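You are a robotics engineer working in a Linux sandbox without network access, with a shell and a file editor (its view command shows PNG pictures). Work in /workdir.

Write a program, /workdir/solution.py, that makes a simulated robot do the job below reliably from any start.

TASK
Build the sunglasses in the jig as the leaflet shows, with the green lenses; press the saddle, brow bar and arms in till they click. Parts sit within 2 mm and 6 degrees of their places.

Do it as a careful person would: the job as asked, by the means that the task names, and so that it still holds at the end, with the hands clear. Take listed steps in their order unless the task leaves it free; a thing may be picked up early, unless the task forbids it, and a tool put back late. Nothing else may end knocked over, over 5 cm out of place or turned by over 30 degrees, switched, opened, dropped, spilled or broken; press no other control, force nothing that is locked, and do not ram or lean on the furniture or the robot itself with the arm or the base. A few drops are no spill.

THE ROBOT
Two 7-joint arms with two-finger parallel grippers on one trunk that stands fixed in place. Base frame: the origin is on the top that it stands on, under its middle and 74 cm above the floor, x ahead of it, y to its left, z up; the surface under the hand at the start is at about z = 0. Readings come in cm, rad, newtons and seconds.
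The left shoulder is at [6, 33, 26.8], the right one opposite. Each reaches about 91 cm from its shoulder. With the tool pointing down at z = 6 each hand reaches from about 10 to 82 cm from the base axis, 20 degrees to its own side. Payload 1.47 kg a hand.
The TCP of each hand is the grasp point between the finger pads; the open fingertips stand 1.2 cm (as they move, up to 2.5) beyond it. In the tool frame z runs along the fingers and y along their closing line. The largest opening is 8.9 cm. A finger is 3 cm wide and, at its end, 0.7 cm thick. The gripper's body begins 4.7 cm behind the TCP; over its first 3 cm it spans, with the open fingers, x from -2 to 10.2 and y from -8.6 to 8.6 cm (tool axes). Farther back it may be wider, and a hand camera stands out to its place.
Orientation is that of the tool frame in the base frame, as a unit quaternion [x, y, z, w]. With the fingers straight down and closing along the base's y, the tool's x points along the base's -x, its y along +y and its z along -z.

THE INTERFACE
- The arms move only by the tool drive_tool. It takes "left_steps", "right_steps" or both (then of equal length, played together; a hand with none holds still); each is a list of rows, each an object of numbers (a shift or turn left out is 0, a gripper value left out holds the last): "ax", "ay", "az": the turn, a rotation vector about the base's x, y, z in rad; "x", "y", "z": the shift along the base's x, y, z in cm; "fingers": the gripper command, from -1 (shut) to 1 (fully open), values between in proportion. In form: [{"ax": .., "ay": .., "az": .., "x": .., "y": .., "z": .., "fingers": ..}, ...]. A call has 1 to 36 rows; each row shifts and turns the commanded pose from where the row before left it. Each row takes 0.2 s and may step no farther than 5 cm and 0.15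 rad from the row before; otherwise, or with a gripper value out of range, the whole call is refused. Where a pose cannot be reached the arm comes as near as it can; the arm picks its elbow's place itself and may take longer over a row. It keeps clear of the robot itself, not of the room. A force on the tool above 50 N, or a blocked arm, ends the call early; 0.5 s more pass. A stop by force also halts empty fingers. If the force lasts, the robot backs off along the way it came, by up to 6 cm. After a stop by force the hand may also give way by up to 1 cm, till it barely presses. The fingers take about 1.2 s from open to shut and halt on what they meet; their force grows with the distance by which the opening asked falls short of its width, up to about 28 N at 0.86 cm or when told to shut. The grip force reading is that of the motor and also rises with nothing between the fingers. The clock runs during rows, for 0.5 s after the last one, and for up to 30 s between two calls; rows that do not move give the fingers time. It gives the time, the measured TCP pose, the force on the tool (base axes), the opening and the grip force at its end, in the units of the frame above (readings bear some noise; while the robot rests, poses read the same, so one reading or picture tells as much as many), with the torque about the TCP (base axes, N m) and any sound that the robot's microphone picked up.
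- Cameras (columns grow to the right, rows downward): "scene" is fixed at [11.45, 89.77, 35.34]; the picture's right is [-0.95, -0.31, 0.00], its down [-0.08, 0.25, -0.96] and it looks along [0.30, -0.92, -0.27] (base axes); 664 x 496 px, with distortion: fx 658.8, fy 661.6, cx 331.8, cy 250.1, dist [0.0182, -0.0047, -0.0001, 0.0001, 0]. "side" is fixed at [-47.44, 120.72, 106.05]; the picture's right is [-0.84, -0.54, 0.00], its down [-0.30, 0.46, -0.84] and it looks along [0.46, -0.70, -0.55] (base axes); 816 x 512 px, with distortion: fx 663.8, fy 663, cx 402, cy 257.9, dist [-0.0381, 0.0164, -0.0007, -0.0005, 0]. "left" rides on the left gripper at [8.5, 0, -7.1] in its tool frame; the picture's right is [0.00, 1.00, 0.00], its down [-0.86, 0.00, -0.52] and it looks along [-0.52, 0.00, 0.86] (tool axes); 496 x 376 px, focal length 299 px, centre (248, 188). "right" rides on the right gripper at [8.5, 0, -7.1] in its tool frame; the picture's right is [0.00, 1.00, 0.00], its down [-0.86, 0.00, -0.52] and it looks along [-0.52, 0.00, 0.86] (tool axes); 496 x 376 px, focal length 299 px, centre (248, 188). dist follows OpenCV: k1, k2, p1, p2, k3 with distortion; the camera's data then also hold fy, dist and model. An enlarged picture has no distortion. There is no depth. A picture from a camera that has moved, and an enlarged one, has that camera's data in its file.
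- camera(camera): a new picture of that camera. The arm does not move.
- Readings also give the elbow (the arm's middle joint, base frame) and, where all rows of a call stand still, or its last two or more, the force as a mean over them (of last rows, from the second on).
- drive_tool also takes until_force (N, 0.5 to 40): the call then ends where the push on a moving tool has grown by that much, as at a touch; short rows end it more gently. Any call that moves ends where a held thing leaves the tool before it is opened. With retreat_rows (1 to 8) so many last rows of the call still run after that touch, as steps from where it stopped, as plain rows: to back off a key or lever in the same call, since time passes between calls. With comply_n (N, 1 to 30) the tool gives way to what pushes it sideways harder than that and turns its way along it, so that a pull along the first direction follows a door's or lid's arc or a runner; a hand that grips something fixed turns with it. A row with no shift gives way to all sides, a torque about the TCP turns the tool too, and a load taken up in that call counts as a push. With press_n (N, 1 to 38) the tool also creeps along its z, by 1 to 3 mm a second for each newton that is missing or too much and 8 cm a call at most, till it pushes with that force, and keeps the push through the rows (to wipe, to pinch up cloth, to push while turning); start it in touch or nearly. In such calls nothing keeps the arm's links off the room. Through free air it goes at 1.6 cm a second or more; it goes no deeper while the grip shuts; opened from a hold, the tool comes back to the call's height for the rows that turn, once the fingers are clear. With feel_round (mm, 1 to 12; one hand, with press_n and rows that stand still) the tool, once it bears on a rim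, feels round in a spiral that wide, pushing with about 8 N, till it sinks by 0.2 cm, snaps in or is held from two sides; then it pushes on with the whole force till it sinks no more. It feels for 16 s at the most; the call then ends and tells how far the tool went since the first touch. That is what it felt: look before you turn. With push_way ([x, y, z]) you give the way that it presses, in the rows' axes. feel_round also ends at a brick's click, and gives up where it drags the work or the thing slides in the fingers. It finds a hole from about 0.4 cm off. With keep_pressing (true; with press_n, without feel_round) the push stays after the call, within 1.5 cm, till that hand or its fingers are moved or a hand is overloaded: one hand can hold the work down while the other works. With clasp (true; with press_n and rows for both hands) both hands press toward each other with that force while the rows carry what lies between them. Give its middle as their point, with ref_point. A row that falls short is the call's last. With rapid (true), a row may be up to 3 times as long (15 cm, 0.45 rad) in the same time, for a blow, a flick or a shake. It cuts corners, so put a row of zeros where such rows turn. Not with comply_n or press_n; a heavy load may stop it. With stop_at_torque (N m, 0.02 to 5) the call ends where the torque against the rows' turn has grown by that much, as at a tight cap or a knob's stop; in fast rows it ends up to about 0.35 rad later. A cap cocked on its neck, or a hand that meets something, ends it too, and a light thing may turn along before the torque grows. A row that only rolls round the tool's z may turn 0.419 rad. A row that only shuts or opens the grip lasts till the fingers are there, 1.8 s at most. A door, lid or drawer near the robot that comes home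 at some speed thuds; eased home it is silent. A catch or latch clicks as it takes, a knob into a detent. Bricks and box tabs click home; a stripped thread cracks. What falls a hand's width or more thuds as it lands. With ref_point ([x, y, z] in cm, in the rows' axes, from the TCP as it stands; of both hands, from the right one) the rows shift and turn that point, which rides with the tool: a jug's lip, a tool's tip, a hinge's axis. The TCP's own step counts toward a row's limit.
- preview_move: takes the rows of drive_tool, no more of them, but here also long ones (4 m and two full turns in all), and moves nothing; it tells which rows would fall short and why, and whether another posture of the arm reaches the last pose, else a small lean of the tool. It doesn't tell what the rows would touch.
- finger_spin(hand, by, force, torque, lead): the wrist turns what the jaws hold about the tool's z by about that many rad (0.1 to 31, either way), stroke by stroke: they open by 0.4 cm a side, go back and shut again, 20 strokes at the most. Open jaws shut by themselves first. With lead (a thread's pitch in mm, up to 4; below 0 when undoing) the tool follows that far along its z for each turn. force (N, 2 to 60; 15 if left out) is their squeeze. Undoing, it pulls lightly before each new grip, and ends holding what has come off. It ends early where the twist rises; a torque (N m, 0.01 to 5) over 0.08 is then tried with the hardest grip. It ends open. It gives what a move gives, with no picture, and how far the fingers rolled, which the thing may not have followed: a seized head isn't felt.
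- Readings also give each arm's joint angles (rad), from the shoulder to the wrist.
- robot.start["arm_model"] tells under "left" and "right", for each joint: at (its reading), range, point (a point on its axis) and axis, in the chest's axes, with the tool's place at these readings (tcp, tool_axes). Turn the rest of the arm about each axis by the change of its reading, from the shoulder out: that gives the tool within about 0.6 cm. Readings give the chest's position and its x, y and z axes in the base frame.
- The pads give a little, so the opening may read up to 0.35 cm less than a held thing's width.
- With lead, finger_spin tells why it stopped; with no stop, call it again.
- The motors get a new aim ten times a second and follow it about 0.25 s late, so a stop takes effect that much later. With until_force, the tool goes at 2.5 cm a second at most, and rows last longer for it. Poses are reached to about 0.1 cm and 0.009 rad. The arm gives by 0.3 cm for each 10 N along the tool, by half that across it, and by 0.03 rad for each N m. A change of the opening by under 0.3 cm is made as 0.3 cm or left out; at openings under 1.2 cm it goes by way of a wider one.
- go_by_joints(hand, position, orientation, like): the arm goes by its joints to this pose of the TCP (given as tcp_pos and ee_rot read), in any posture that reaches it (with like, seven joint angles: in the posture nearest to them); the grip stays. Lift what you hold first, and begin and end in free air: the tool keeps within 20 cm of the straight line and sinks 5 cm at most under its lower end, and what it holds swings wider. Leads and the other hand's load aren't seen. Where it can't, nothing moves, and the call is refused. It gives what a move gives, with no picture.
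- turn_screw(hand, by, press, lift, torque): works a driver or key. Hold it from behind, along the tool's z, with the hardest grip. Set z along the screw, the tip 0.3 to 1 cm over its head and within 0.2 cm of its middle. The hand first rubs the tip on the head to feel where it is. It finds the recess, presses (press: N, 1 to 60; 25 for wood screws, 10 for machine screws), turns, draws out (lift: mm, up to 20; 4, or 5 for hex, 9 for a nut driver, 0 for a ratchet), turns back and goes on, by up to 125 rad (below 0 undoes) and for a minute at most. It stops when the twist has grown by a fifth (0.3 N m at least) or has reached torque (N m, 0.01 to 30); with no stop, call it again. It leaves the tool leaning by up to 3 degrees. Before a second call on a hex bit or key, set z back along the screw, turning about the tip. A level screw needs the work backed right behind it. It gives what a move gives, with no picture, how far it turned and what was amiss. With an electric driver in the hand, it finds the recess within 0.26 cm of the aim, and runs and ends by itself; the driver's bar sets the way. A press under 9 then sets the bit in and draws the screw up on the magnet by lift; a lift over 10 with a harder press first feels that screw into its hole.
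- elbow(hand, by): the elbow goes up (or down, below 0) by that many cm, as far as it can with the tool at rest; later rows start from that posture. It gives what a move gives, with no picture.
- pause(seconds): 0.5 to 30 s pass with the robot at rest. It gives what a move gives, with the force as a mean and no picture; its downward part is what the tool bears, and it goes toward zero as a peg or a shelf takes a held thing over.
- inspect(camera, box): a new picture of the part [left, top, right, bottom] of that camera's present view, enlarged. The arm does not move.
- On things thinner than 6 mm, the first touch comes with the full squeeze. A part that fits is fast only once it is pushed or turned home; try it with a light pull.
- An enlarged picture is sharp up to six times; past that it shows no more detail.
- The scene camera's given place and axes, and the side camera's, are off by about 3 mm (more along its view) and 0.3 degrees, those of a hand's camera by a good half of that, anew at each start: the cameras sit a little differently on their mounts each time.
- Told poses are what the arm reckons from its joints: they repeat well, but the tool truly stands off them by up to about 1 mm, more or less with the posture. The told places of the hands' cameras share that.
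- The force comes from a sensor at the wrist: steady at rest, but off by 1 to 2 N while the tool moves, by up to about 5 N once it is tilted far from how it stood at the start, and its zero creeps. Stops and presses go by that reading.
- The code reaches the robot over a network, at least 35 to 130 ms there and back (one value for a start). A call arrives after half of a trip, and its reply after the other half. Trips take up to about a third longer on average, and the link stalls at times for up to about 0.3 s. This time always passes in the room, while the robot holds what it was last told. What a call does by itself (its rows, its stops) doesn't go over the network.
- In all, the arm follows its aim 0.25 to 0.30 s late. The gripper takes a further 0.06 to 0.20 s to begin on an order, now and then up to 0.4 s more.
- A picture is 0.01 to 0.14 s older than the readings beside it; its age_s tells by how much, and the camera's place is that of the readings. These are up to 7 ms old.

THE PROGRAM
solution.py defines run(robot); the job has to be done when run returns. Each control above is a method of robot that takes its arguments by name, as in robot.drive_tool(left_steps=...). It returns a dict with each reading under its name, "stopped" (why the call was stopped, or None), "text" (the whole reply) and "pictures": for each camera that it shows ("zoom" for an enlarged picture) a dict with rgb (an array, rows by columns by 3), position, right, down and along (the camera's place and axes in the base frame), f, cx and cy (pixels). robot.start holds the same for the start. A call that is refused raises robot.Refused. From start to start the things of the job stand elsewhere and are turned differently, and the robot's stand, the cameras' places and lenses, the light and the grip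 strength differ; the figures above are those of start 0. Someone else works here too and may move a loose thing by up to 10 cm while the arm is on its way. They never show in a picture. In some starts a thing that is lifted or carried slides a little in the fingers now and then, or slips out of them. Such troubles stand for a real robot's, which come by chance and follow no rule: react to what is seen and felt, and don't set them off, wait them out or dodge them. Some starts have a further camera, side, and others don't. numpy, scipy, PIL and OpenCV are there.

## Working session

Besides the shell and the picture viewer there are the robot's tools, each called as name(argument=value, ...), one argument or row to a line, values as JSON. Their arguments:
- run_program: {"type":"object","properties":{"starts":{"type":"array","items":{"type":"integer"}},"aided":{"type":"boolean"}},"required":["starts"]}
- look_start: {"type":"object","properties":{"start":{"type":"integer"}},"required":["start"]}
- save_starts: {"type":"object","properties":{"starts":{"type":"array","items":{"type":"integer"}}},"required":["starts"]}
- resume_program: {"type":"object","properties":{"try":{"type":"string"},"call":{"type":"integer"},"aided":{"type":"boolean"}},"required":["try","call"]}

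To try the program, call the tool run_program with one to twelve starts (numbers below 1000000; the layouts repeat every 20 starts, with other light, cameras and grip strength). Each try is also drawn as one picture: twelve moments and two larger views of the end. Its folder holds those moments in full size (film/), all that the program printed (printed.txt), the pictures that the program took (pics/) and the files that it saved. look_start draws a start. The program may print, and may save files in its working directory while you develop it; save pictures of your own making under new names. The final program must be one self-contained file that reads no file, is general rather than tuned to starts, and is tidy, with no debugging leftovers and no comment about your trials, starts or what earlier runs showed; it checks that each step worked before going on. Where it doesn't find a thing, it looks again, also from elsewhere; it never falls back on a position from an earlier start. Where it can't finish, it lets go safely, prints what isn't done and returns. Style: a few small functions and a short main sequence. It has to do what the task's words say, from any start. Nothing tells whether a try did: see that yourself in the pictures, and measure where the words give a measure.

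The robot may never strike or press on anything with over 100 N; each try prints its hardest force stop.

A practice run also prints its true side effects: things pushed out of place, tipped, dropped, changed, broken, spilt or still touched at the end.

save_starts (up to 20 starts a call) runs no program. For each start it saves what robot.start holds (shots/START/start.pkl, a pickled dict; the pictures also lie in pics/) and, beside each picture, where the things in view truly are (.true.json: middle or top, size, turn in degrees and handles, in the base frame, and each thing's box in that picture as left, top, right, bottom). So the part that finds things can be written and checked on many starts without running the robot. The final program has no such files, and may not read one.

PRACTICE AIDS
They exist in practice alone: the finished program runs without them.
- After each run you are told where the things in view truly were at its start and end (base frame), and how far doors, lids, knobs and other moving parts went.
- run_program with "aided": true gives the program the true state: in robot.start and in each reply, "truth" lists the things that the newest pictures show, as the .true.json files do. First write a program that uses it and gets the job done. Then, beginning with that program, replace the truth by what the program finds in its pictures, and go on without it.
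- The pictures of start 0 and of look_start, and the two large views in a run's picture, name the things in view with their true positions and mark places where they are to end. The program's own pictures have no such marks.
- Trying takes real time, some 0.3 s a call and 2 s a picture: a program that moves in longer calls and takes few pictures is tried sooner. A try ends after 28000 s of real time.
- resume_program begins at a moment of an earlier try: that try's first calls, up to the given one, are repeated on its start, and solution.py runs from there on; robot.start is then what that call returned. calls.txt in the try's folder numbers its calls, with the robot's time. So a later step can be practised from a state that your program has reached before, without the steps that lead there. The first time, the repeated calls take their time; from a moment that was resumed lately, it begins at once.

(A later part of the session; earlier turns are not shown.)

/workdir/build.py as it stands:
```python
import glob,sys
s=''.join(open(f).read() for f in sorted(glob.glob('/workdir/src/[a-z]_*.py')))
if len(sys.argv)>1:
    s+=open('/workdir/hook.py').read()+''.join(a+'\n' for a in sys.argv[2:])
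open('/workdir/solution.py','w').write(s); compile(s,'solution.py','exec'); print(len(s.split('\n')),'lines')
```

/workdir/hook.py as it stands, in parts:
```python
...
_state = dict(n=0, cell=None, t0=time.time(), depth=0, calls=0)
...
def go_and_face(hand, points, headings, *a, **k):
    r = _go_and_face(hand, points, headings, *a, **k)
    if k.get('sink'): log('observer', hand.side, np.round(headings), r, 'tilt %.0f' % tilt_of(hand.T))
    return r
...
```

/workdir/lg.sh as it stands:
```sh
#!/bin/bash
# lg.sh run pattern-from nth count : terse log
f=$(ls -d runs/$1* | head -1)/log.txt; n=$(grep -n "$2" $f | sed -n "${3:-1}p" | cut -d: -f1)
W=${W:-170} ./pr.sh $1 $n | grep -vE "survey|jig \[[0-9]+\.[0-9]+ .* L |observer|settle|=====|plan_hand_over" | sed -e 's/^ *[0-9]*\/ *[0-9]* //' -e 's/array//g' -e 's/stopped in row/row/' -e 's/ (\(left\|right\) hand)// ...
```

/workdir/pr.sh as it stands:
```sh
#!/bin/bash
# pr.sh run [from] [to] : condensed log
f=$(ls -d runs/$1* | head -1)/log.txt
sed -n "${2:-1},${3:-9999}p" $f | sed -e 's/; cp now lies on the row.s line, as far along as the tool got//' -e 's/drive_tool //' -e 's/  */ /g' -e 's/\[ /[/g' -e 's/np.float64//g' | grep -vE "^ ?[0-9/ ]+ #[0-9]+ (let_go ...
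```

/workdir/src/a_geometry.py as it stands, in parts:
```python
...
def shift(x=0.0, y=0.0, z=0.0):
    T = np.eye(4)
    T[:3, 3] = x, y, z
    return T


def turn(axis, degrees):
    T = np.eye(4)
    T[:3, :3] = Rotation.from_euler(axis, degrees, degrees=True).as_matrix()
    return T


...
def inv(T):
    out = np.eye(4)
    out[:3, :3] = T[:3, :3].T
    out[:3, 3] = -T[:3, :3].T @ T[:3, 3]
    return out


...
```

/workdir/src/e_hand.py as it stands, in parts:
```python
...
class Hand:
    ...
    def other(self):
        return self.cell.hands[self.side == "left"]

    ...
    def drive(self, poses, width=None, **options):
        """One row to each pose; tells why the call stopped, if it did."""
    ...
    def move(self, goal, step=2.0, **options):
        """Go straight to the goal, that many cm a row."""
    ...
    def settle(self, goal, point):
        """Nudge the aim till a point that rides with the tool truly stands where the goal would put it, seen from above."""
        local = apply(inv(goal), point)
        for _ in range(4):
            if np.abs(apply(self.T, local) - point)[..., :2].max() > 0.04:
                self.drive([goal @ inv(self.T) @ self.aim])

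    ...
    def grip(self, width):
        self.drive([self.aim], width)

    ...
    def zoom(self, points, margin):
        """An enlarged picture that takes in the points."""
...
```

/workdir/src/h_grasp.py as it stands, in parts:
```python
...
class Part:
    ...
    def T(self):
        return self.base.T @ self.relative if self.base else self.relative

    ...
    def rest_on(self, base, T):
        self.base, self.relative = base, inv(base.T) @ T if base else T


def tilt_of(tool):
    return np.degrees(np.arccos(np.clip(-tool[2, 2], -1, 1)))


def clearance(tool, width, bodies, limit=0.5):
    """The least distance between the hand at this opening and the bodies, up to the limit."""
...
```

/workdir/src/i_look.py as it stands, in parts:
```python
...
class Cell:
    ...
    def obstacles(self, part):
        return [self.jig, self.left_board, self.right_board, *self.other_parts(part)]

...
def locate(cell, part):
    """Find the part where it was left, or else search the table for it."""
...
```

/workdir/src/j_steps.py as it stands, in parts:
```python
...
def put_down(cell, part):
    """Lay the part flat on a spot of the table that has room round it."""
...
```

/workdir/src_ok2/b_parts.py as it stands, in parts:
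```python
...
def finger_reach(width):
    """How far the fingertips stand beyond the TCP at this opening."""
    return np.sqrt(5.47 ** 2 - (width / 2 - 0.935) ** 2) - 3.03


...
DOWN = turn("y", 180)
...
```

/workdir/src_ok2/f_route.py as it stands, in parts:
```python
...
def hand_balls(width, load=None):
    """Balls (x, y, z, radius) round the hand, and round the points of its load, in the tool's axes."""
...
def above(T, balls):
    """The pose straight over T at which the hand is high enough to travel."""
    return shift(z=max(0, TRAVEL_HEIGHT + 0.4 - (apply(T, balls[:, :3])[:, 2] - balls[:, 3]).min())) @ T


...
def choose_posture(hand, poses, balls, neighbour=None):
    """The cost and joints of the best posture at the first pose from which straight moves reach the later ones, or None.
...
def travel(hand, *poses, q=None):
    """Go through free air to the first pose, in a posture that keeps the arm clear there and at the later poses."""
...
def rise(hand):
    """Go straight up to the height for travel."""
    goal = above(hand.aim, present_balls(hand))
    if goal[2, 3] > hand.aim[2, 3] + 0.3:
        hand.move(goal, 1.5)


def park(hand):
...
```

```bash
cd /workdir && cat > x_lens2.txt <<'E'
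RESUME=('044_start187',130,1)
def INSTEAD(c):
    p=c.lenses[0]; _state['part']=p; h=c.hands[1]; rows=[]
    locate(c,p)
    for axis,touch,play,sq in [(3.79,2,.7,.5),(3.79,2,.7,.5)]:
        best=None
        for i,g in enumerate(p.kind.grasps):
            tool=p.T@g.T
            if g.width!=axis or tilt_of(tool)>10: continue
            if rows: tool=tool@shift((inv(tool)@p.T)[0,3])
            tool=shift(*tool[:3,3])@turn('z',np.degrees(np.arctan2(-tool[1,0],-tool[0,0])))@DOWN
            if clearance(shift(z=.3)@tool,axis+play,c.obstacles(p))<.1: continue
            ch=choose_posture(h,[above(tool,hand_balls(6)),tool],hand_balls(6))
            if ch and (best is None or ch[0]<best[0]): best=ch[0],tool,g
        _,tool,g=best
        park(h.other); h.grip(axis+play); travel(h,above(tool,hand_balls(6)),tool); h.move(shift(z=.5)@tool,1.5); h.settle(shift(z=.5)@tool,tool[:3,3]); idle=h.force
        P=p.hull; ims=[]
        go_and_face(h.other,P,[90,270],22,20,c.obstacles(p))
        def shot(): ims.append(h.other.zoom(P,.3).rgb[::-1,::-1,::-1][90:300]); print('  w %.2f tip %.2f'%(h.width,h.T[2,3]-finger_reach(h.width)),h.force-idle,c.now['right_grasp_force'])
        for _ in range(20):
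            f=(h.force-idle)[2]
            if f>touch-.7: break
            h.drive([shift(z=-min(.12,.025*(touch-f)+.03))@h.aim])
        shot(); h.grip(axis-sq); shot()
        for k in .15,.2,.3,.5: h.move(shift(z=k)@h.aim,.2); shot()
        rows.append(np.vstack([np.hstack(ims[:3]),np.hstack(ims[3:])])); cv2.imwrite('lens.png',np.vstack(rows))
        h.move(shift(z=.15)@tool,1); h.grip(axis+.7); park(h.other); rise(h)
        p.rest_on(c.table,p.T); locate(c,p)
E
python build.py dev "$(cat x_lens2.txt)"
```

```text
1898 lines
```

resume_program(
  try="044_start187",
  call=130,
)

```text
start 187: the program ran to its end; ended at 227 s after 11 calls; force stops 0; side effects: none; picture: runs/047_start187/film.png
truly, at the start (base frame, cm): frame front middle [24.4, 26.6, 3.1], turned -91.0 degrees; green lens middle [21.6, -23.5, 3.4], turned -89.0 degrees; green lens middle [33.2, -23.2, 3.4], turned -89.0 degrees; nose saddle middle [40.8, 18.9, 1.5], turned -178.0 degrees; brow bar middle [31.9, 26.4, 2.9], turned -91.0 degrees; temple arm middle [30.5, -33.4, 3.2], turned -89.0 degrees; temple arm middle [30.7, -39.6, 3.2], turned -89.0 degrees; yellow lens middle [39.0, -23.1, 3.4], turned -89.0 degrees; yellow lens middle [27.4, -23.3, 3.4], turned -89.0 degrees; right sunglasses parts board middle [30.6, -31.4, 2.1], turned -89.0 degrees; sunglasses leaflet middle [56.6, -0.9, 13.3], turned -88.0 degrees; frame jig middle [30.9, -4.5, 2.9], turned -90.0 degrees; left sunglasses parts board middle [31.4, 26.4, 2.1], turned -91.0 degrees
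truly, at the end (base frame, cm): frame front middle [25.5, -4.5, 3.7], turned -90.0 degrees; green lens middle [21.6, -23.5, 3.4], turned -89.0 degrees; green lens middle [33.0, -7.9, 1.5], turned 91.0 degrees; nose saddle middle [40.8, 18.9, 1.5], turned -178.0 degrees; brow bar middle [31.9, 26.4, 2.9], turned -91.0 degrees; temple arm middle [30.5, -33.4, 3.2], turned -89.0 degrees; temple arm middle [30.6, -39.6, 3.2], turned -89.0 degrees; frame jig middle [30.9, -4.5, 2.9], turned -90.0 degrees; yellow lens middle [39.0, -23.1, 3.4], turned -89.0 degrees; yellow lens middle [27.4, -23.3, 3.4], turned -89.0 degrees; right sunglasses parts board middle [30.6, -31.4, 2.1], turned -89.0 degrees; sunglasses leaflet middle [56.6, -0.9, 13.3], turned -88.0 degrees; left sunglasses parts board middle [31.4, 26.4, 2.1], turned -91.0 degrees
Traceback (most recent call last):
  File "solution.py", line 1837, in run
    return INSTEAD(cell)
  File "solution.py", line 1887, in INSTEAD
    go_and_face(h.other,P,[90,270],22,20,c.obstacles(p))
    ~~~~~~~~~~~^^^^^^^^^^^^^^^^^^^^^^^^^^^^^^^^^^^^^^^^^
  File "solution.py", line 1786, in go_and_face
    r = _go_and_face(hand, points, headings, *a, **k)
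  File "solution.py", line 894, in go_and_face
    raise Trouble(f"the {hand.side} hand has no view of a place")
<run_path>.Trouble: the left hand has no view of a place
END [1, 0, 0, 0, 0, 0, 0] 141 calls 0 clicks
```

View /workdir/runs/047_start187/lens.png

```text
The path /workdir/runs/047_start187/lens.png does not exist. Please provide a valid path.
```

```bash
cd /workdir && sed -i 's/go_and_face(h.other,P,\[90,270\],22,20,c.obstacles(p))/go_and_face(h.other,P,[270],24,31,c.obstacles(p))/' x_lens2.txt && python build.py dev "$(cat x_lens2.txt)"
```

```text
1898 lines
```

resume_program(
  try="044_start187",
  call=130,
)

```text
start 187: the program ran to its end; ended at 301 s after 72 calls; force stops 2, the hardest at 50 N; side effects: none; picture: runs/048_start187/film.png
truly, at the start (base frame, cm): frame front middle [24.4, 26.6, 3.1], turned -91.0 degrees; green lens middle [21.6, -23.5, 3.4], turned -89.0 degrees; green lens middle [33.2, -23.2, 3.4], turned -89.0 degrees; nose saddle middle [40.8, 18.9, 1.5], turned -178.0 degrees; brow bar middle [31.9, 26.4, 2.9], turned -91.0 degrees; temple arm middle [30.5, -33.4, 3.2], turned -89.0 degrees; temple arm middle [30.7, -39.6, 3.2], turned -89.0 degrees; yellow lens middle [39.0, -23.1, 3.4], turned -89.0 degrees; yellow lens middle [27.4, -23.3, 3.4], turned -89.0 degrees; right sunglasses parts board middle [30.6, -31.4, 2.1], turned -89.0 degrees; sunglasses leaflet middle [56.6, -0.9, 13.3], turned -88.0 degrees; frame jig middle [30.9, -4.5, 2.9], turned -90.0 degrees; left sunglasses parts board middle [31.4, 26.4, 2.1], turned -91.0 degrees
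truly, at the end (base frame, cm): frame front middle [25.5, -4.5, 3.7], turned -90.0 degrees; green lens middle [21.6, -23.5, 3.4], turned -89.0 degrees; green lens middle [32.0, -7.8, 1.5], turned 90.0 degrees; nose saddle middle [40.8, 18.9, 1.5], turned -178.0 degrees; brow bar middle [31.9, 26.4, 2.9], turned -91.0 degrees; temple arm middle [30.5, -33.4, 3.2], turned -89.0 degrees; temple arm middle [30.6, -39.6, 3.2], turned -89.0 degrees; frame jig middle [30.9, -4.5, 2.9], turned -90.0 degrees; yellow lens middle [39.0, -23.1, 3.4], turned -89.0 degrees; yellow lens middle [27.4, -23.3, 3.4], turned -89.0 degrees; sunglasses leaflet middle [56.6, -0.9, 13.3], turned -88.0 degrees; right sunglasses parts board middle [30.6, -31.4, 2.1], turned -89.0 degrees; left sunglasses parts board middle [31.4, 26.4, 2.1], turned -91.0 degrees
  w 4.52 tip 1.50 [0.5 0.  1.4] 0.0
  w 3.12 tip 1.69 [1.6 0.3 3.6] 0.0
  w 3.23 tip 1.67 [ 0.9 -0.4  3.3] 0.0
  w 3.23 tip 1.80 [0.2 0.  0.1] 0.1
  w 3.23 tip 2.14 [-0.1 -0.1  0.3] 0.1
  w 3.23 tip 2.66 [0.2 0.2 0.2] 0.0
  w 4.48 tip 1.49 [-0.3 -0.3  2.8] 0.6
  w 3.32 tip 1.70 [ 0.3 -0.1  1.2] 0.3
  w 3.32 tip 1.88 [ 0.  -0.3  0.6] 0.1
  w 3.32 tip 2.08 [-0.1 -0.1  0. ] 0.1
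  w 3.32 tip 2.38 [-0.2 -0.1  0.2] 0.1
  w 3.32 tip 2.88 [0.2 0.1 0.1] 0.1
END [1, 0, 0, 0, 0, 0, 0] 202 calls 0 clicks
```

View /workdir/runs/048_start187/lens.png

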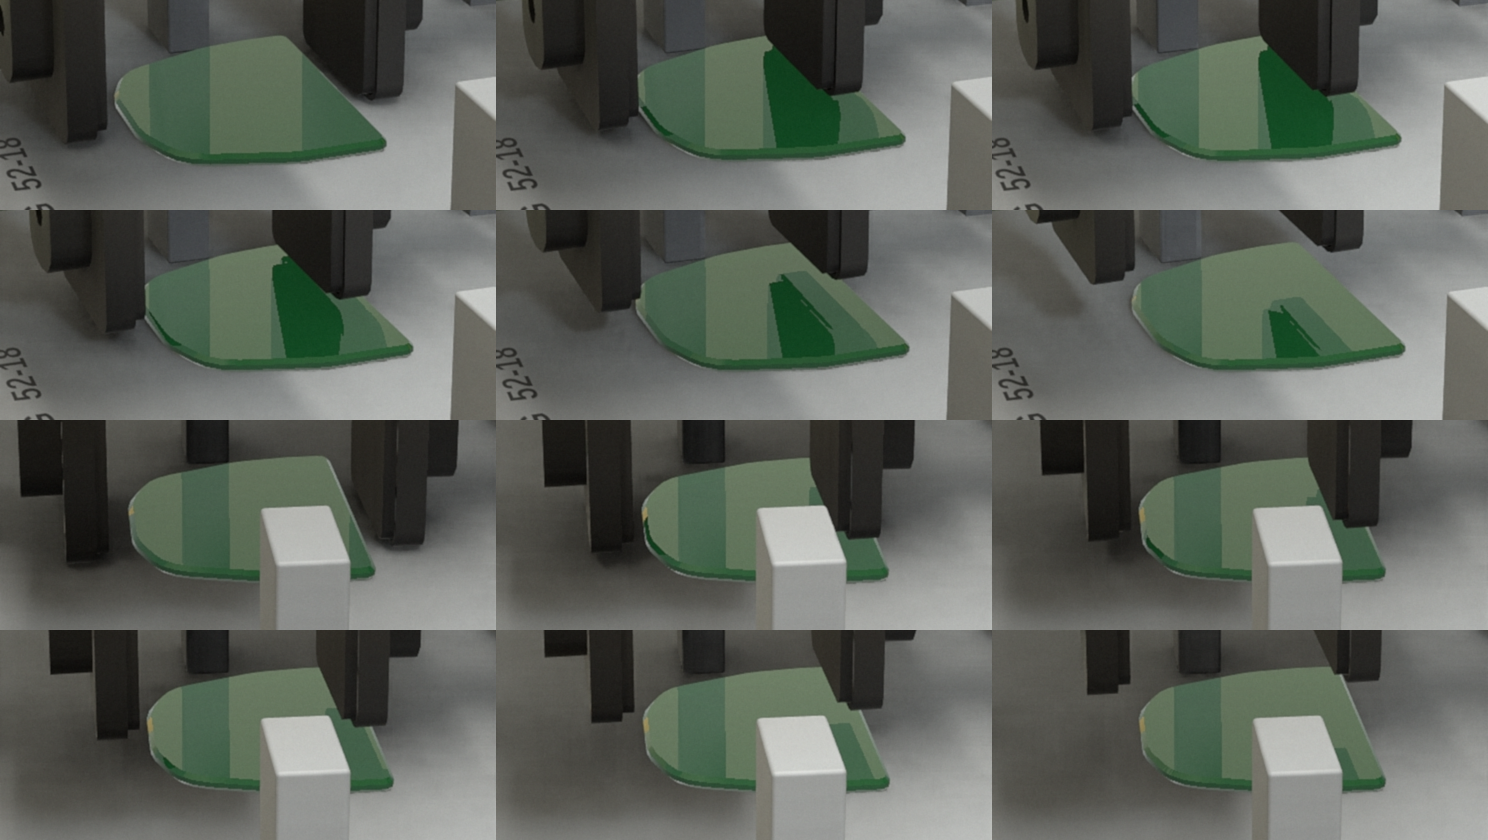

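```bash
cd /workdir && ls runs/044_start180/state*.pkl | sort -V | head -5 | tr '\n' ' '; cat > x_lens3.txt <<'E'
RESUME=('044_start180',109,1)
def INSTEAD(c):
    p=c.lenses[0]; _state['part']=p; h=c.hands[1]
    locate(c,p)
    for axis,touch,roll,sq in TRIALS:
        best=None; play=.7
        for i,g in enumerate(p.kind.grasps):
            tool=p.T@g.T
            if g.width!=axis or tilt_of(tool)>10: continue
            if axis<4: tool=tool@shift((inv(tool)@p.T)[0,3])
            tool=shift(*tool[:3,3])@turn('z',np.degrees(np.arctan2(-tool[1,0],-tool[0,0])))@DOWN
            if clearance(shift(z=.3)@tool,axis+play,c.obstacles(p))<.1: continue
            ch=choose_posture(h,[above(tool,hand_balls(6)),tool],hand_balls(6))
            if ch and (best is None or ch[0]<best[0]): best=ch[0],tool,g
        if best is None: print(axis,'no room'); continue
        _,tool,g=best; tool=tool@shift(z=2.2)@turn('x',roll)@shift(z=-2.2)
        park(h.other); h.grip(axis+play); travel(h,above(tool,hand_balls(6)),tool); up=shift(z=.4)@tool; h.move(up,1.5)
        for _ in range(2): h.drive([up@inv(h.T)@h.aim])
        idle=h.force; tq=lambda: np.array(c.now['right_wrist_torque'])@tool[:3,:3]; t0=tq()
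        for _ in range(20):
            f=(h.force-idle)[2]
            if f>touch-.7: break
            h.drive([shift(z=-min(.12,.025*(touch-f)+.03))@h.aim])
        z0=h.T[2,3]+0; f0=h.force-idle; w0=h.width; t1=tq()-t0; r0=np.degrees(h.T[2,1])
        st=h.drive([h.aim],axis-sq); f1=h.force-idle; w1=h.width; z1=h.T[2,3]; g1=c.now['right_grasp_force']
        h.move(shift(z=1)@h.aim,.2); w2=h.width; h.move(shift(z=3)@h.aim,1.5); h.move(shift(y=2)@h.aim,2); h.move(shift(y=-2)@h.aim,2); w3=h.width; held=c.now['right_grasp_force']>5
        print(axis,touch,roll,sq,'| tip %.2f f %.1f roll %.2f cop %.1f | w %.2f tip %.2f f %.1f g %.0f'%(z0-finger_reach(w0),f0[2],r0,100*t1[0]/f0[2],w1,z1-finger_reach(w1),f1[2],g1),'STOP' if st else '','| w %.2f %.2f'%(w2,w3),'HELD' if held else '')
        if held and p.T[2,3]>1 and MOVE:
            p.rest_on(h,h.T@inv(tool)@p.T); rise(h); put_down(c,p)
        else:
            h.move(shift(z=.15)@tool,1); h.grip(axis+.7); rise(h); p.rest_on(c.table,p.T)
        locate(c,p)
TRIALS=[(4.96,2,0,.25),(4.96,5,0,.25),(3.79,5,0,.25),(4.96,5,1,.25),(4.96,5,-1,.25),(3.79,5,1,.25),(3.79,5,-1,.25),(4.96,10,0,.25),(3.79,10,0,.25),(4.96,5,0,.9),(4.96,2,0,.9)]; MOVE=True
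E
python build.py dev "$(cat x_lens3.txt)"
```

```text
runs/044_start180/state36.pkl runs/044_start180/state55.pkl runs/044_start180/state88.pkl runs/044_start180/state109.pkl runs/044_start180/state127.pkl 1903 lines
```

resume_program(
  try="044_start180",
  call=109,
)

```text
start 180: the program ran to its end; ended at 513 s after 273 calls; force stops 1, the hardest at 50 N; side effects: none; picture: runs/049_start180/film.png
truly, at the start (base frame, cm): frame front middle [29.3, 35.3, 3.1], turned -106.0 degrees; green lens middle [24.2, -20.3, 3.4], turned -88.0 degrees; green lens middle [35.8, -20.0, 3.4], turned -88.0 degrees; nose saddle middle [39.6, 21.0, 1.5], turned -125.0 degrees; brow bar middle [36.5, 33.2, 2.9], turned -106.0 degrees; temple arm middle [33.2, -30.3, 3.2], turned -88.0 degrees; temple arm middle [33.4, -36.5, 3.2], turned -88.0 degrees; yellow lens middle [41.6, -19.9, 3.4], turned -88.0 degrees; yellow lens middle [30.0, -20.2, 3.4], turned -88.0 degrees; sunglasses leaflet middle [62.9, 0.5, 13.3], turned -90.0 degrees; right sunglasses parts board middle [33.3, -28.3, 2.1], turned -88.0 degrees; frame jig middle [35.9, 0.5, 2.9], turned -90.0 degrees; left sunglasses parts board middle [36.0, 33.4, 2.1], turned -106.0 degrees
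truly, at the end (base frame, cm): frame front middle [30.6, 1.6, 3.7], turned -87.0 degrees; green lens middle [24.2, -20.4, 3.4], turned -88.0 degrees; green lens middle [18.3, -9.0, 0.1], turned -86.0 degrees; nose saddle middle [39.6, 21.0, 1.5], turned -125.0 degrees; brow bar middle [36.5, 33.2, 2.9], turned -106.0 degrees; temple arm middle [33.1, -30.3, 3.2], turned -88.0 degrees; temple arm middle [33.3, -36.5, 3.2], turned -88.0 degrees; yellow lens middle [30.0, -20.2, 3.4], turned -88.0 degrees; frame jig middle [36.1, 1.9, 2.9], turned -87.0 degrees; yellow lens middle [41.6, -19.8, 3.4], turned -88.0 degrees; right sunglasses parts board middle [33.2, -28.3, 2.1], turned -88.0 degrees; left sunglasses parts board middle [36.0, 33.4, 2.1], turned -106.0 degrees; sunglasses leaflet middle [62.9, 0.5, 13.3], turned -90.0 degrees
4.96 2 0 0.25 | tip 1.48 f 2.3 roll 0.03 cop -3.8 | w 4.89 tip 1.50 f 4.2 g 17  | w 4.89 4.72 
4.96 5 0 0.25 | tip 1.49 f 5.1 roll 0.00 cop -0.1 | w 4.91 tip 1.50 f 8.4 g 17  | w 4.91 4.91 HELD
3.79 5 0 0.25 | tip 0.07 f 4.7 roll 0.08 cop 0.6 | w 3.68 tip 0.14 f 8.2 g 3  | w 3.51 3.51 
4.96 5 1 0.25 | tip 0.11 f 5.1 roll -0.69 cop -4.2 | w 4.63 tip 0.24 f 1.1 g 0 STOP | w 4.72 4.72 
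4.96 5 -1 0.25 | tip 0.04 f 6.1 roll 0.46 cop 2.5 | w 4.72 tip 0.19 f 1.6 g 0 STOP | w 4.72 4.72 
3.79 5 1 0.25 | tip 0.09 f 4.6 roll -0.81 cop -2.2 | w 3.64 tip 0.12 f 5.4 g 2  | w 3.60 3.60 
3.79 5 -1 0.25 | tip 0.08 f 4.6 roll 0.24 cop 2.6 | w 3.40 tip 0.24 f 13.2 g 21  | w 3.56 3.56 
4.96 10 0 0.25 | tip 0.03 f 9.9 roll 0.00 cop -1.4 | w 4.89 tip 0.10 f 13.9 g 17  | w 4.89 4.89 HELD
3.79 10 0 0.25 | tip 0.06 f 12.3 roll 0.25 cop 0.0 | w 3.79 tip 0.07 f 14.5 g 17  | w 3.77 3.77 HELD
4.96 5 0 0.9 | tip 0.07 f 5.8 roll 0.11 cop 0.8 | w 4.89 tip 0.09 f 10.9 g 21  | w 4.89 4.89 HELD
4.96 2 0 0.9 | tip 0.09 f 3.0 roll -0.12 cop -4.0 | w 4.89 tip 0.08 f 5.8 g 22  | w 4.89 4.89 HELD
END [1, 0, 0, 0, 0, 0, 0] 382 calls 0 clicks
```

```bash
cd /workdir && ./lg.sh 044_start180 "INJECT" 7 22 | cut -c1-200; echo; ./lg.sh 044_start189 "INJECT" 7 18; echo; ./lg.sh 044_start180 "INJECT" 3 14;  grep -n " jig \[.* L " runs/044_start180/log.txt | head -8 | cut -c1-70
```

```text
#813 INJECT drop at [37.48 -3.82 12.06]
#814 >> {} heard: thud [35.26 -3.72 14.73] [0.8 -0.3 2. ]
#815 !! injected drop of temple arm
#821 blobs b166 []
#823 blobs b167 []
#826 blobs b168 [[38, -3], [38, 1]]
#831 seen d169_arm [0.0, 0.43] (([39.96, -1.39, -3.63]), 'low -9.65', '')
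#831 left grasp -1 w0.58 open 1.98 tilt 0
#836 coverage 0.98 d170_ready
#837 >> uf4 row 7: FORCE [41.98 1.86 3.98] [-0.5 0.3 0.4]
#840 !! the fingers missed the temple arm
#845 !! the right hand has no view of a place
#847 !! the right hand has no view of a place
#849 !! the right hand has no view of a place
#851 !! the right hand has no view of a place
#851 GAVE UP temple arm
#851 END [1, 1, 1, 1, 1, 1, 1]

#571 INJECT drop at [29.26 2.93 12.25]
#573 !! injected drop of temple arm
#579 blobs b078 []
#581 blobs b079 [[30, 3], [32, 0]]
#585 seen d080_arm [0.0, 0.19] NONE
#590 seen d081_arm [0.0, 0.29] NONE
#593 blobs b082 []
#596 blobs b083 [[32, 2], [32, 1], [31, -10], [33, -13]]
#600 seen d084_arm [0.0, 0.14] NONE
#604 seen d085_arm [0.0, 0.13] NONE
#607 blobs b086 [[67, 37]]
#611 seen d087_arm [0.0, 0.26] NONE
#613 blobs b088 [[51, 19]]
#617 seen d089_arm [0.0, 0.0] NONE
#620 blobs b090 [[67, -24], [35, 0]]
#624 seen d091_arm [0.0, 0.41] (([69.93, -25.57, 0.33]), 'low -5.01', '')
#624 right grasp 3 w0.44 open 1.84 tilt 43
#628 coverage 0.76 d092_ready

#243 INJECT drop at [29.06 6.99 13.53]
#245 !! injected drop of green lens
#251 blobs b036 []
#253 blobs b037 []
#255 blobs b038 []
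#258 blobs b039 []
#261 blobs b040 []
#263 blobs b041 []
#266 blobs b042 []
#268 blobs b043 []
#271 blobs b044 []
#273 blobs b045 []
#275 blobs b046 [[60, -6]]
#280 seen d047_lens [0.0, 0.0] NONE
2:    5/   6 #5   jig [ 36.07   0.45 -89.97] L [  36.11   33.38 -105.8
6:   36/  25 #21   jig [ 35.93   0.46 -90.1 ] L [  35.95   33.28 -105.
26:   98/  81 #55   jig [ 35.93   0.53 -90.1 ] L [  35.95   33.27 -105
57:  178/ 158 #109   jig [ 35.93   0.44 -90.14] L [  35.96   33.29 -10
70:  209/ 184 #127   jig [ 35.94   0.41 -90.14] L [  35.96   33.29 -10
82:  237/ 207 #146   jig [ 35.97   0.45 -89.88] L [  35.96   33.29 -10
92:  268/ 230 #163   jig [ 35.58   1.4  -90.11] L [  35.96   33.29 -10
102:  297/ 252 #180   jig [ 35.52   1.54 -90.18] L [  35.96   33.29 -1
```

```bash
cd /workdir && ls && wc -l src/*.py && cat src/a_geometry.py src/b_parts.py
```

```text
__pycache__
build.py
collect.py
dev.py
ds.py
e1.py
ed.py
gen_drops.py
hook.py
lg.sh
meas.py
mont.py
off.py
pics
pl.sh
pr.sh
rec.py
runs
shots
show.py
solution.py
src
src_ok1
src_ok2
start0
t_a.py
t_arm.py
t_arm2.py
t_board.py
t_col.py
t_dark.py
t_dr.py
t_find.py
t_frame.py
t_green.py
t_green2.py
t_hand.py
t_jig.py
t_jig2.py
t_lens.py
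t_lens2.py
t_mount.py
t_mount2.py
t_p.py
t_p2.py
t_pd.py
t_plan.py
t_poses.py
t_q.py
t_r.py
t_sil.py
t_st.py
t_sv.py
t_wb.py
three.txt
tr.py
two.txt
v
vis.py
x_lens.txt
x_lens2.txt
x_lens3.txt
x_press.txt
xp.py
  199 src/a_geometry.py
  103 src/b_parts.py
  185 src/c_fit.py
   70 src/d_arm.py
  130 src/e_hand.py
  207 src/f_route.py
  129 src/g_find.py
  257 src/h_grasp.py
  198 src/i_look.py
  215 src/j_steps.py
 1693 total
import collections
import contextlib
import functools
import itertools
import re

import cv2
import numpy as np
from scipy.spatial.transform import Rotation

SIDES = (1, -1)


# ---------------------------------------------------------------- poses (4 x 4, cm)

def shift(x=0.0, y=0.0, z=0.0):
    T = np.eye(4)
    T[:3, 3] = x, y, z
    return T


def turn(axis, degrees):
    T = np.eye(4)
    T[:3, :3] = Rotation.from_euler(axis, degrees, degrees=True).as_matrix()
    return T


def from_twist(v):
    """The pose (or poses) with that shift and rotation vector."""
    v = np.asarray(v, float)
    T = np.tile(np.eye(4), (*v.shape[:-1], 1, 1))
    T[..., :3, 3], T[..., :3, :3] = v[..., :3], Rotation.from_rotvec(v[..., 3:]).as_matrix()
    return T


def to_twist(T):
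    return np.r_[T[:3, 3], Rotation.from_matrix(T[:3, :3]).as_rotvec()]


def inv(T):
    out = np.eye(4)
    out[:3, :3] = T[:3, :3].T
    out[:3, 3] = -T[:3, :3].T @ T[:3, 3]
    return out


def apply(T, points):
    moved = np.asarray(points, float) @ np.swapaxes(T[..., :3, :3], -1, -2)
    return moved + (T[:3, 3] if T.ndim == 2 else T[:, None, :3, 3])


def grid(*axes):
    return np.stack(np.meshgrid(*axes, indexing="ij"), -1).reshape(-1, len(axes))


def ramp(x, low, high):
    return np.clip((x - low) / (high - low), 0, 1)


def spread(points, count):
    """That many of the points, far apart from each other."""
    chosen, far = [], np.full(len(points), np.inf)
    for _ in range(min(count, len(points))):
        chosen.append(points[far.argmax()])
        far = np.minimum(far, np.linalg.norm(points - chosen[-1], axis=1))
    return np.array(chosen)


def unit(v):
    return v / (np.linalg.norm(v, axis=-1, keepdims=True) + 1e-12)


def cross2(a, b):
    return a[..., 0] * b[..., 1] - a[..., 1] * b[..., 0]


# ---------------------------------------------------------------- solids

class Prism:
    """An outline in the x-z plane, drawn out from y0 to y1, with bevelled edges."""

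    def __init__(self, outline, y0, y1, bevel=0.0):
        a = np.array(outline, float)
        self.a = a if cross2(a, np.roll(a, -1, 0)).sum() > 0 else a[::-1]
        self.d = np.roll(self.a, -1, 0) - self.a
        self.y0, self.y1, self.bevel = min(y0, y1), max(y0, y1), bevel
        self.low = np.insert(a.min(0), 1, self.y0)
        self.high = np.insert(a.max(0), 1, self.y1)
        self.corners = np.r_[np.insert(a, 1, y0, 1), np.insert(a, 1, y1, 1)]

    def covers(self, q):
        """Which of the x-z points lie within the outline."""
        r = q[:, None] - self.a
        spans = (r[..., 1] < 0) != (r[..., 1] < self.d[:, 1])
        return (spans & ((cross2(self.d, r) > 0) == (self.d[:, 1] > 0))).sum(1) % 2 == 1

    def distance(self, p):
        """The points' distances from the surface, below zero within it."""
        q = p[:, ::2]
        r = q[:, None] - self.a
        t = np.clip((r * self.d).sum(2) / (self.d ** 2).sum(1), 0, 1)
        flat = np.linalg.norm(r - t[..., None] * self.d, axis=2).min(1) * np.where(self.covers(q), -1, 1)
        deep = np.maximum(self.y0 - p[:, 1], p[:, 1] - self.y1)
        return np.hypot(np.maximum(flat, 0), np.maximum(deep, 0)) + np.minimum(np.maximum(flat, deep), 0)

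    def hides(self, p, eye):
        """Which of the points the prism hides from the eye."""
        ray = eye - p + 1e-9
        t0, t1 = (self.low - p) / ray, (self.high - p) / ray
        enter = np.maximum(np.minimum(t0, t1).max(1), 0)
        leave = np.minimum(np.maximum(t0, t1).min(1), 1)
        hit = enter < leave
        if hit.any():
            q = (p + (enter[:, None] + 1e-6) * ray)[hit, ::2]
            way = ((leave - enter)[:, None] * ray)[hit, None, ::2]
            r = self.a - q[:, None]
            det = cross2(way, self.d) + 1e-12
            s, t = cross2(r, self.d) / det, cross2(r, way) / det
            hit[hit] = self.covers(q) | ((s > 0) & (s < 1) & (t >= 0) & (t <= 1)).any(1)
        return hit

    def edges(self):
        """Each convex edge: its two ends and the normals of the faces that meet in it."""
        normals = unit(np.c_[self.d[:, 1], 0 * self.d[:, 0], -self.d[:, 0]])
        for i, ((x, z), (dx, dz)) in enumerate(zip(self.a, self.d)):
            for y, side in (self.y0, -1), (self.y1, 1):
                yield (x, y, z), (x + dx, y, z + dz), normals[i], (0, side, 0)
            if cross2(self.d[i - 1], self.d[i]) > 0:
                yield (x, self.y0, z), (x, self.y1, z), normals[i - 1], normals[i]


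def box(x0, x1, y0, y1, z0, z1, bevel=0.0):
    return Prism([(x0, z0), (x1, z0), (x1, z1), (x0, z1)], y0, y1, bevel)


def within(points, solid, margin):
    """Those of the points that lie in the solid's bounding box, widened by the margin."""
    for axis in 2, 1, 0:
        points = points[(points[:, axis] > solid.low[axis] - margin) & (points[:, axis] < solid.high[axis] + margin)]
    return points


def mirrored(half):
    return half + [(-x, z) for x, z in half[::-1] if x]


class Shape:
    """A solid made of prisms, with points along its edges and along the lines drawn on it."""

    def __init__(self, prisms, spacing, colour=None, lines=()):
        self.prisms, self.colour = prisms, colour
        rows = [(*edge, prism.bevel) for prism in prisms for edge in prism.edges()]
        rows += [(a, b, normal, normal, 0.0) for a, b, normal in lines]
        samples = []
        for a, b, n1, n2, bevel in rows:
            a, way = np.array(a, float), np.subtract(b, a)
            count = max(1, round(np.linalg.norm(way) / spacing))
            samples += [np.r_[a + way * (k + 0.5) / count, unit(way), n1, n2, bevel] for k in range(count)]
        s = np.array(samples)
        p, n1, n2 = s[:, :3], s[:, 6:9], s[:, 9:12]
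        drawn = (n1 * n2).sum(1) > 0.99999
        bare = (self.distance(p + 0.02 * n1 - 0.012 * n2) > 0) & (self.distance(p + 0.02 * n2 - 0.012 * n1) > 0)
        s, self.drawn = s[bare | drawn], drawn[bare | drawn]
        self.points, self.tangents, self.n1, self.n2, self.bevel = s[:, :3], s[:, 3:6], s[:, 6:9], s[:, 9:12], s[:, 12]
        self.low, self.high = self.points.min(0), self.points.max(0)
        self.middle = (self.low + self.high) / 2
        self.radius = np.linalg.norm(self.points - self.middle, axis=1).max()
        self.sweep = np.array([np.linalg.norm(np.delete(self.points - self.middle, i, 1), axis=1).max() for i in range(3)])
        ways = grid(*[(-1, 0, 1)] * 3) / (self.high - self.low)
        self.hull = self.points[np.unique((self.points @ ways.T).argmax(0))]

    def distance(self, p):
        return np.min([prism.distance(p) for prism in self.prisms], axis=0)

    def gap(self, p, limit):
        """The least distance of the points from the solid, up to the limit."""
        p = within(p, self, abs(limit) + 0.1)
        for prism in self.prisms if len(p) else ():
            if len(near := within(p, prism, abs(limit))):
                limit = prism.distance(near).min(initial=limit)
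        return limit

    def hides(self, p, eye):
        return np.any([prism.hides(p, eye) for prism in self.prisms], axis=0)

    def outline(self, eye):
        """The edge points that face the eye: places, tangents, outward directions, and which are contours."""
        sight = unit(eye - self.points)
        f1, f2 = (sight * self.n1).sum(1), (sight * self.n2).sum(1)
        contour = (f1 > 0) != (f2 > 0)
        sharp = (self.n1 * self.n2).sum(1) < 0.6
        crease = (np.minimum(f1, f2) > 0.15) & (self.drawn | sharp)
        out = unit(np.cross(self.tangents, sight))
        out *= np.sign((out * (self.n1 + self.n2)).sum(1) + 1e-9)[:, None]
        first = (out * self.n1).sum(1) < (out * self.n2).sum(1)
        inset = np.where(contour[:, None], np.where(first[:, None], self.n1, self.n2), (self.n1 + self.n2) / 2)
        points = self.points - (self.bevel * sharp)[:, None] * inset
        use = (contour | crease) & (np.abs((sight * self.tangents).sum(1)) < 0.95)
        return points[use], self.points[use] + 0.015 * (self.n1 + self.n2)[use], self.tangents[use], out[use], contour[use]


# ---------------------------------------------------------------- the things of the job
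# In the jig, a thing's x runs to the robot's right, its y away from the robot and its z up.

def socket(x0, x1, y0, y1, z):
    corners = [(x0, y0, z), (x1, y0, z), (x1, y1, z), (x0, y1, z)]
    return [(corners[i - 1], corners[i], (0, 0, 1)) for i in range(4)]


def jig_shape():
    prisms = [box(-10, 10, -8.48, 8.48, 0.2, 1.3)]
    for s in 1, -1:
        prisms += [box(s * 6.6, s * 8.03, -7, -3.95, 1.3, 4.52), box(s * 7.34, s * 8.03, -7, -3.95, 4.52, 4.84),
                   box(s * 6.6, s * 7.34, -7, -6.39, 4.52, 4.84), box(s * 6.6, s * 7.34, -4.56, -3.95, 4.52, 4.84),
                   box(s * 2.2, s * 4.6, -7, -6.39, 1.3, 2.32), box(s * 2.2, s * 4.6, -5.61, -5, 1.3, 2.32),
                   box(s * 6.1, s * 7.6, 1.6, 2.4, 1.3, 5.8, 0.03)]
    return Shape(prisms, 0.3)


def board_shape(holders):
    return Shape([box(-12.5, 12.5, -12.5, 12.5, 0, 1.2)] + [box(*sides, 1.2, top) for *sides, top in holders], 0.3)


def front_shape():
    notch = [(0, 3.41), (0.49, 3.41), (0.49, 3.8)]
    opening = [(1.15, 3.8), (1.17, 3.2), (1.26, 2.55), (1.49, 1.91), (1.72, 1.32), (1.92, 1.0), (2.31, 0.79), (2.9, 0.64),
               (3.6, 0.61), (4.41, 0.67), (5.04, 0.93), (5.32, 1.29), (5.52, 1.99), (5.69, 2.7), (5.7, 3.8)]
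    groove = [(0.92, 3.8), (0.94, 3.17), (1.04, 2.49), (1.5, 1.2), (1.77, 0.82), (2.23, 0.57), (2.87, 0.41), (3.6, 0.38),
              (4.47, 0.45), (5.18, 0.75), (5.53, 1.19), (5.92, 2.67), (5.93, 3.8)]
    outside = [(7.3, 3.8), (7.3, 2.7), (6.42, 2.7), (6.27, 2.51), (5.87, 1.06), (5.67, 0.67), (5.29, 0.35), (4.6, 0.08),
               (3.6, 0), (2.5, 0.07), (1.84, 0.32), (1.39, 0.65), (1.09, 1.27), (0.66, 2.52), (0.52, 2.7), (0, 2.7)]
    face = mirrored(notch + opening + outside)
    prisms = [Prism(face, -0.345, -0.13, 0.03), Prism(face, 0.13, 0.345, 0.03), Prism(mirrored(notch + groove + outside), -0.13, 0.13)]
    lines = socket(-0.23, 0.23, -0.13, 0.13, 3.41)
    for s in 1, -1:
        prisms.append(box(s * 6.4, s * 7.3, 0.345, 1.4, 2.72, 3.79, 0.03))
        lines += socket(s * 6.57, s * 7.03, -0.13, 0.13, 3.8) + socket(s * 6.67, s * 7.03, 0.6, 1.15, 3.79)
    return Shape(prisms, 0.15, "orange", lines)


def lens_shape():
    """Its nose side, which is cut away more, lies toward -x."""
    outline = [(-2.32, 3.79), (-2.48, 3.63), (-2.47, 2.95), (-2.34, 2.0), (-1.77, 0.57), (-1.56, 0.37), (-0.91, 0.07), (-0.56, 0),
               (0.69, 0), (1.0, 0.04), (1.79, 0.36), (1.97, 0.58), (2.1, 0.85), (2.43, 2.05), (2.48, 2.35), (2.48, 3.63), (2.32, 3.79)]
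    return Shape([Prism(outline, -0.11, 0.11, 0.04)], 0.12, "green")


def saddle_shape():
    body = [(0.45, 0.385), (0.54, -0.5), (1.29, -2.0), (1.2, -2.3), (0.955, -2.235), (0.25, -0.895), (0, -0.79)]
    return Shape([Prism(mirrored(body), 0.39, 0.91, 0.03), box(-0.45, 0.45, -0.34, 0.39, 0, 0.385, 0.03),
                  box(-0.2, 0.2, -0.11, 0.11, -0.44, 0)], 0.08, "orange")


def brow_shape():
    half = [(0, 0.82), (1.6, 1.01), (3.4, 1.16), (4.7, 1.16), (6.2, 1.1), (7.3, 0.99), (7.3, 0)]
    pegs = [box(s * 6.6, s * 7.0, -0.11, 0.11, -0.65, 0) for s in (1, -1)]
    return Shape([Prism(mirrored(half), -0.35, 0.35, 0.03)] + pegs, 0.12, "black")


def temple_shape():
    """Its own x runs from the peg to the ear piece."""
    side = [(-0.45, 0), (2.48, 0), (4.99, 0.27), (8.9, 0.27), (10.38, -0.17), (12.69, -1.85), (13.25, -1.5), (13.12, -1.29),
            (10.86, 0.31), (9.07, 0.82), (-0.45, 0.97)]
    return Shape([Prism(side, -0.22, 0.22, 0.04), box(-0.25, 0.25, -0.155, 0.155, -0.62, 0)], 0.12, "black")


def finger_reach(width):
    """How far the fingertips stand beyond the TCP at this opening."""
    return np.sqrt(5.47 ** 2 - (width / 2 - 0.935) ** 2) - 3.03


def finger_prisms(width):
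    tip, prisms = finger_reach(width), []
    for s in 1, -1:
        for half, end, corner, inner, outer in (1.5, tip - 0.1, 0.3, 0, 0.1), (1.6, tip, 0.35, 0.1, 0.65), (0.85, tip - 0.8, 0.6, 0.65, 1.32):
            rounded = [(half, tip - 3.9), (half, end - corner), (half - 0.3 * corner, end - 0.3 * corner), (half - corner, end)]
            prisms.append(Prism(mirrored(rounded), s * (width / 2 + inner), s * (width / 2 + outer)))
    return prisms


def palm_prisms(width):
    """The hand behind the fingers: knuckles and body, without the camera."""
    root, y = finger_reach(width) - 3.9, width / 2
    knuckles = [box(-1.45, 1.45, s * (y + 0.1), s * (y + 1.8), -5, root) for s in (1, -1)]
    links = [box(-0.8, 0.8, s * y, s * (5 + 0.8 * y), -10.5, root - 1.6) for s in (1, -1)]
    return knuckles + links + [Prism([(-2.1, -4.7), (2.6, -4.7), (3.8, -15), (-3.8, -15)], -5.3, 5.3), box(-6, -3.5, -1.7, 1.7, -12.5, -8)]


@functools.lru_cache
def hand_shape(width, camera=True):
    bracket = Prism([(3.5, -13), (11, -10.5), (11, -6.3), (7, -6.3), (3.5, -11.5)], -1.8, 1.8)
    return Shape(finger_prisms(width) + palm_prisms(width) + [bracket] * camera, 0.3)


LEAFLET = Shape([Prism([(0, 0), (19.3, 0), (19.3, 26.5)], -21, 21)], 1.0)
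CAMERA = shift(8.53, -0.07, -7.07) @ turn("y", -31.23) @ turn("z", 90)
DOWN = turn("y", 180)
JIG, FRONT, LENS, SADDLE, BROW, TEMPLE = jig_shape(), front_shape(), lens_shape(), saddle_shape(), brow_shape(), temple_shape()
LEFT_BOARD = board_shape([(-0.7, 0.7, 8.1, 8.8, 4.1)] + [(s * 3.8, s * 5.2, -0.5, 1.4, 3.0) for s in (1, -1)]
                         + [(s * 2.4, s * 4.45, y, y + 0.6, 2.1) for s in (1, -1) for y in (-8.55, -7.15)])
RIGHT_BOARD = board_shape([(-11.1, -5.3, y - 0.7, y + 0.7, 2.3) for y in (-8.85, -3.05, 2.75, 8.55)]
                          + [(x - 0.85, x + 0.85, y, y + 1, top) for x in (2, 8.2) for y, top in ((-5.4, 4.1), (1.2, 4.2))])
```

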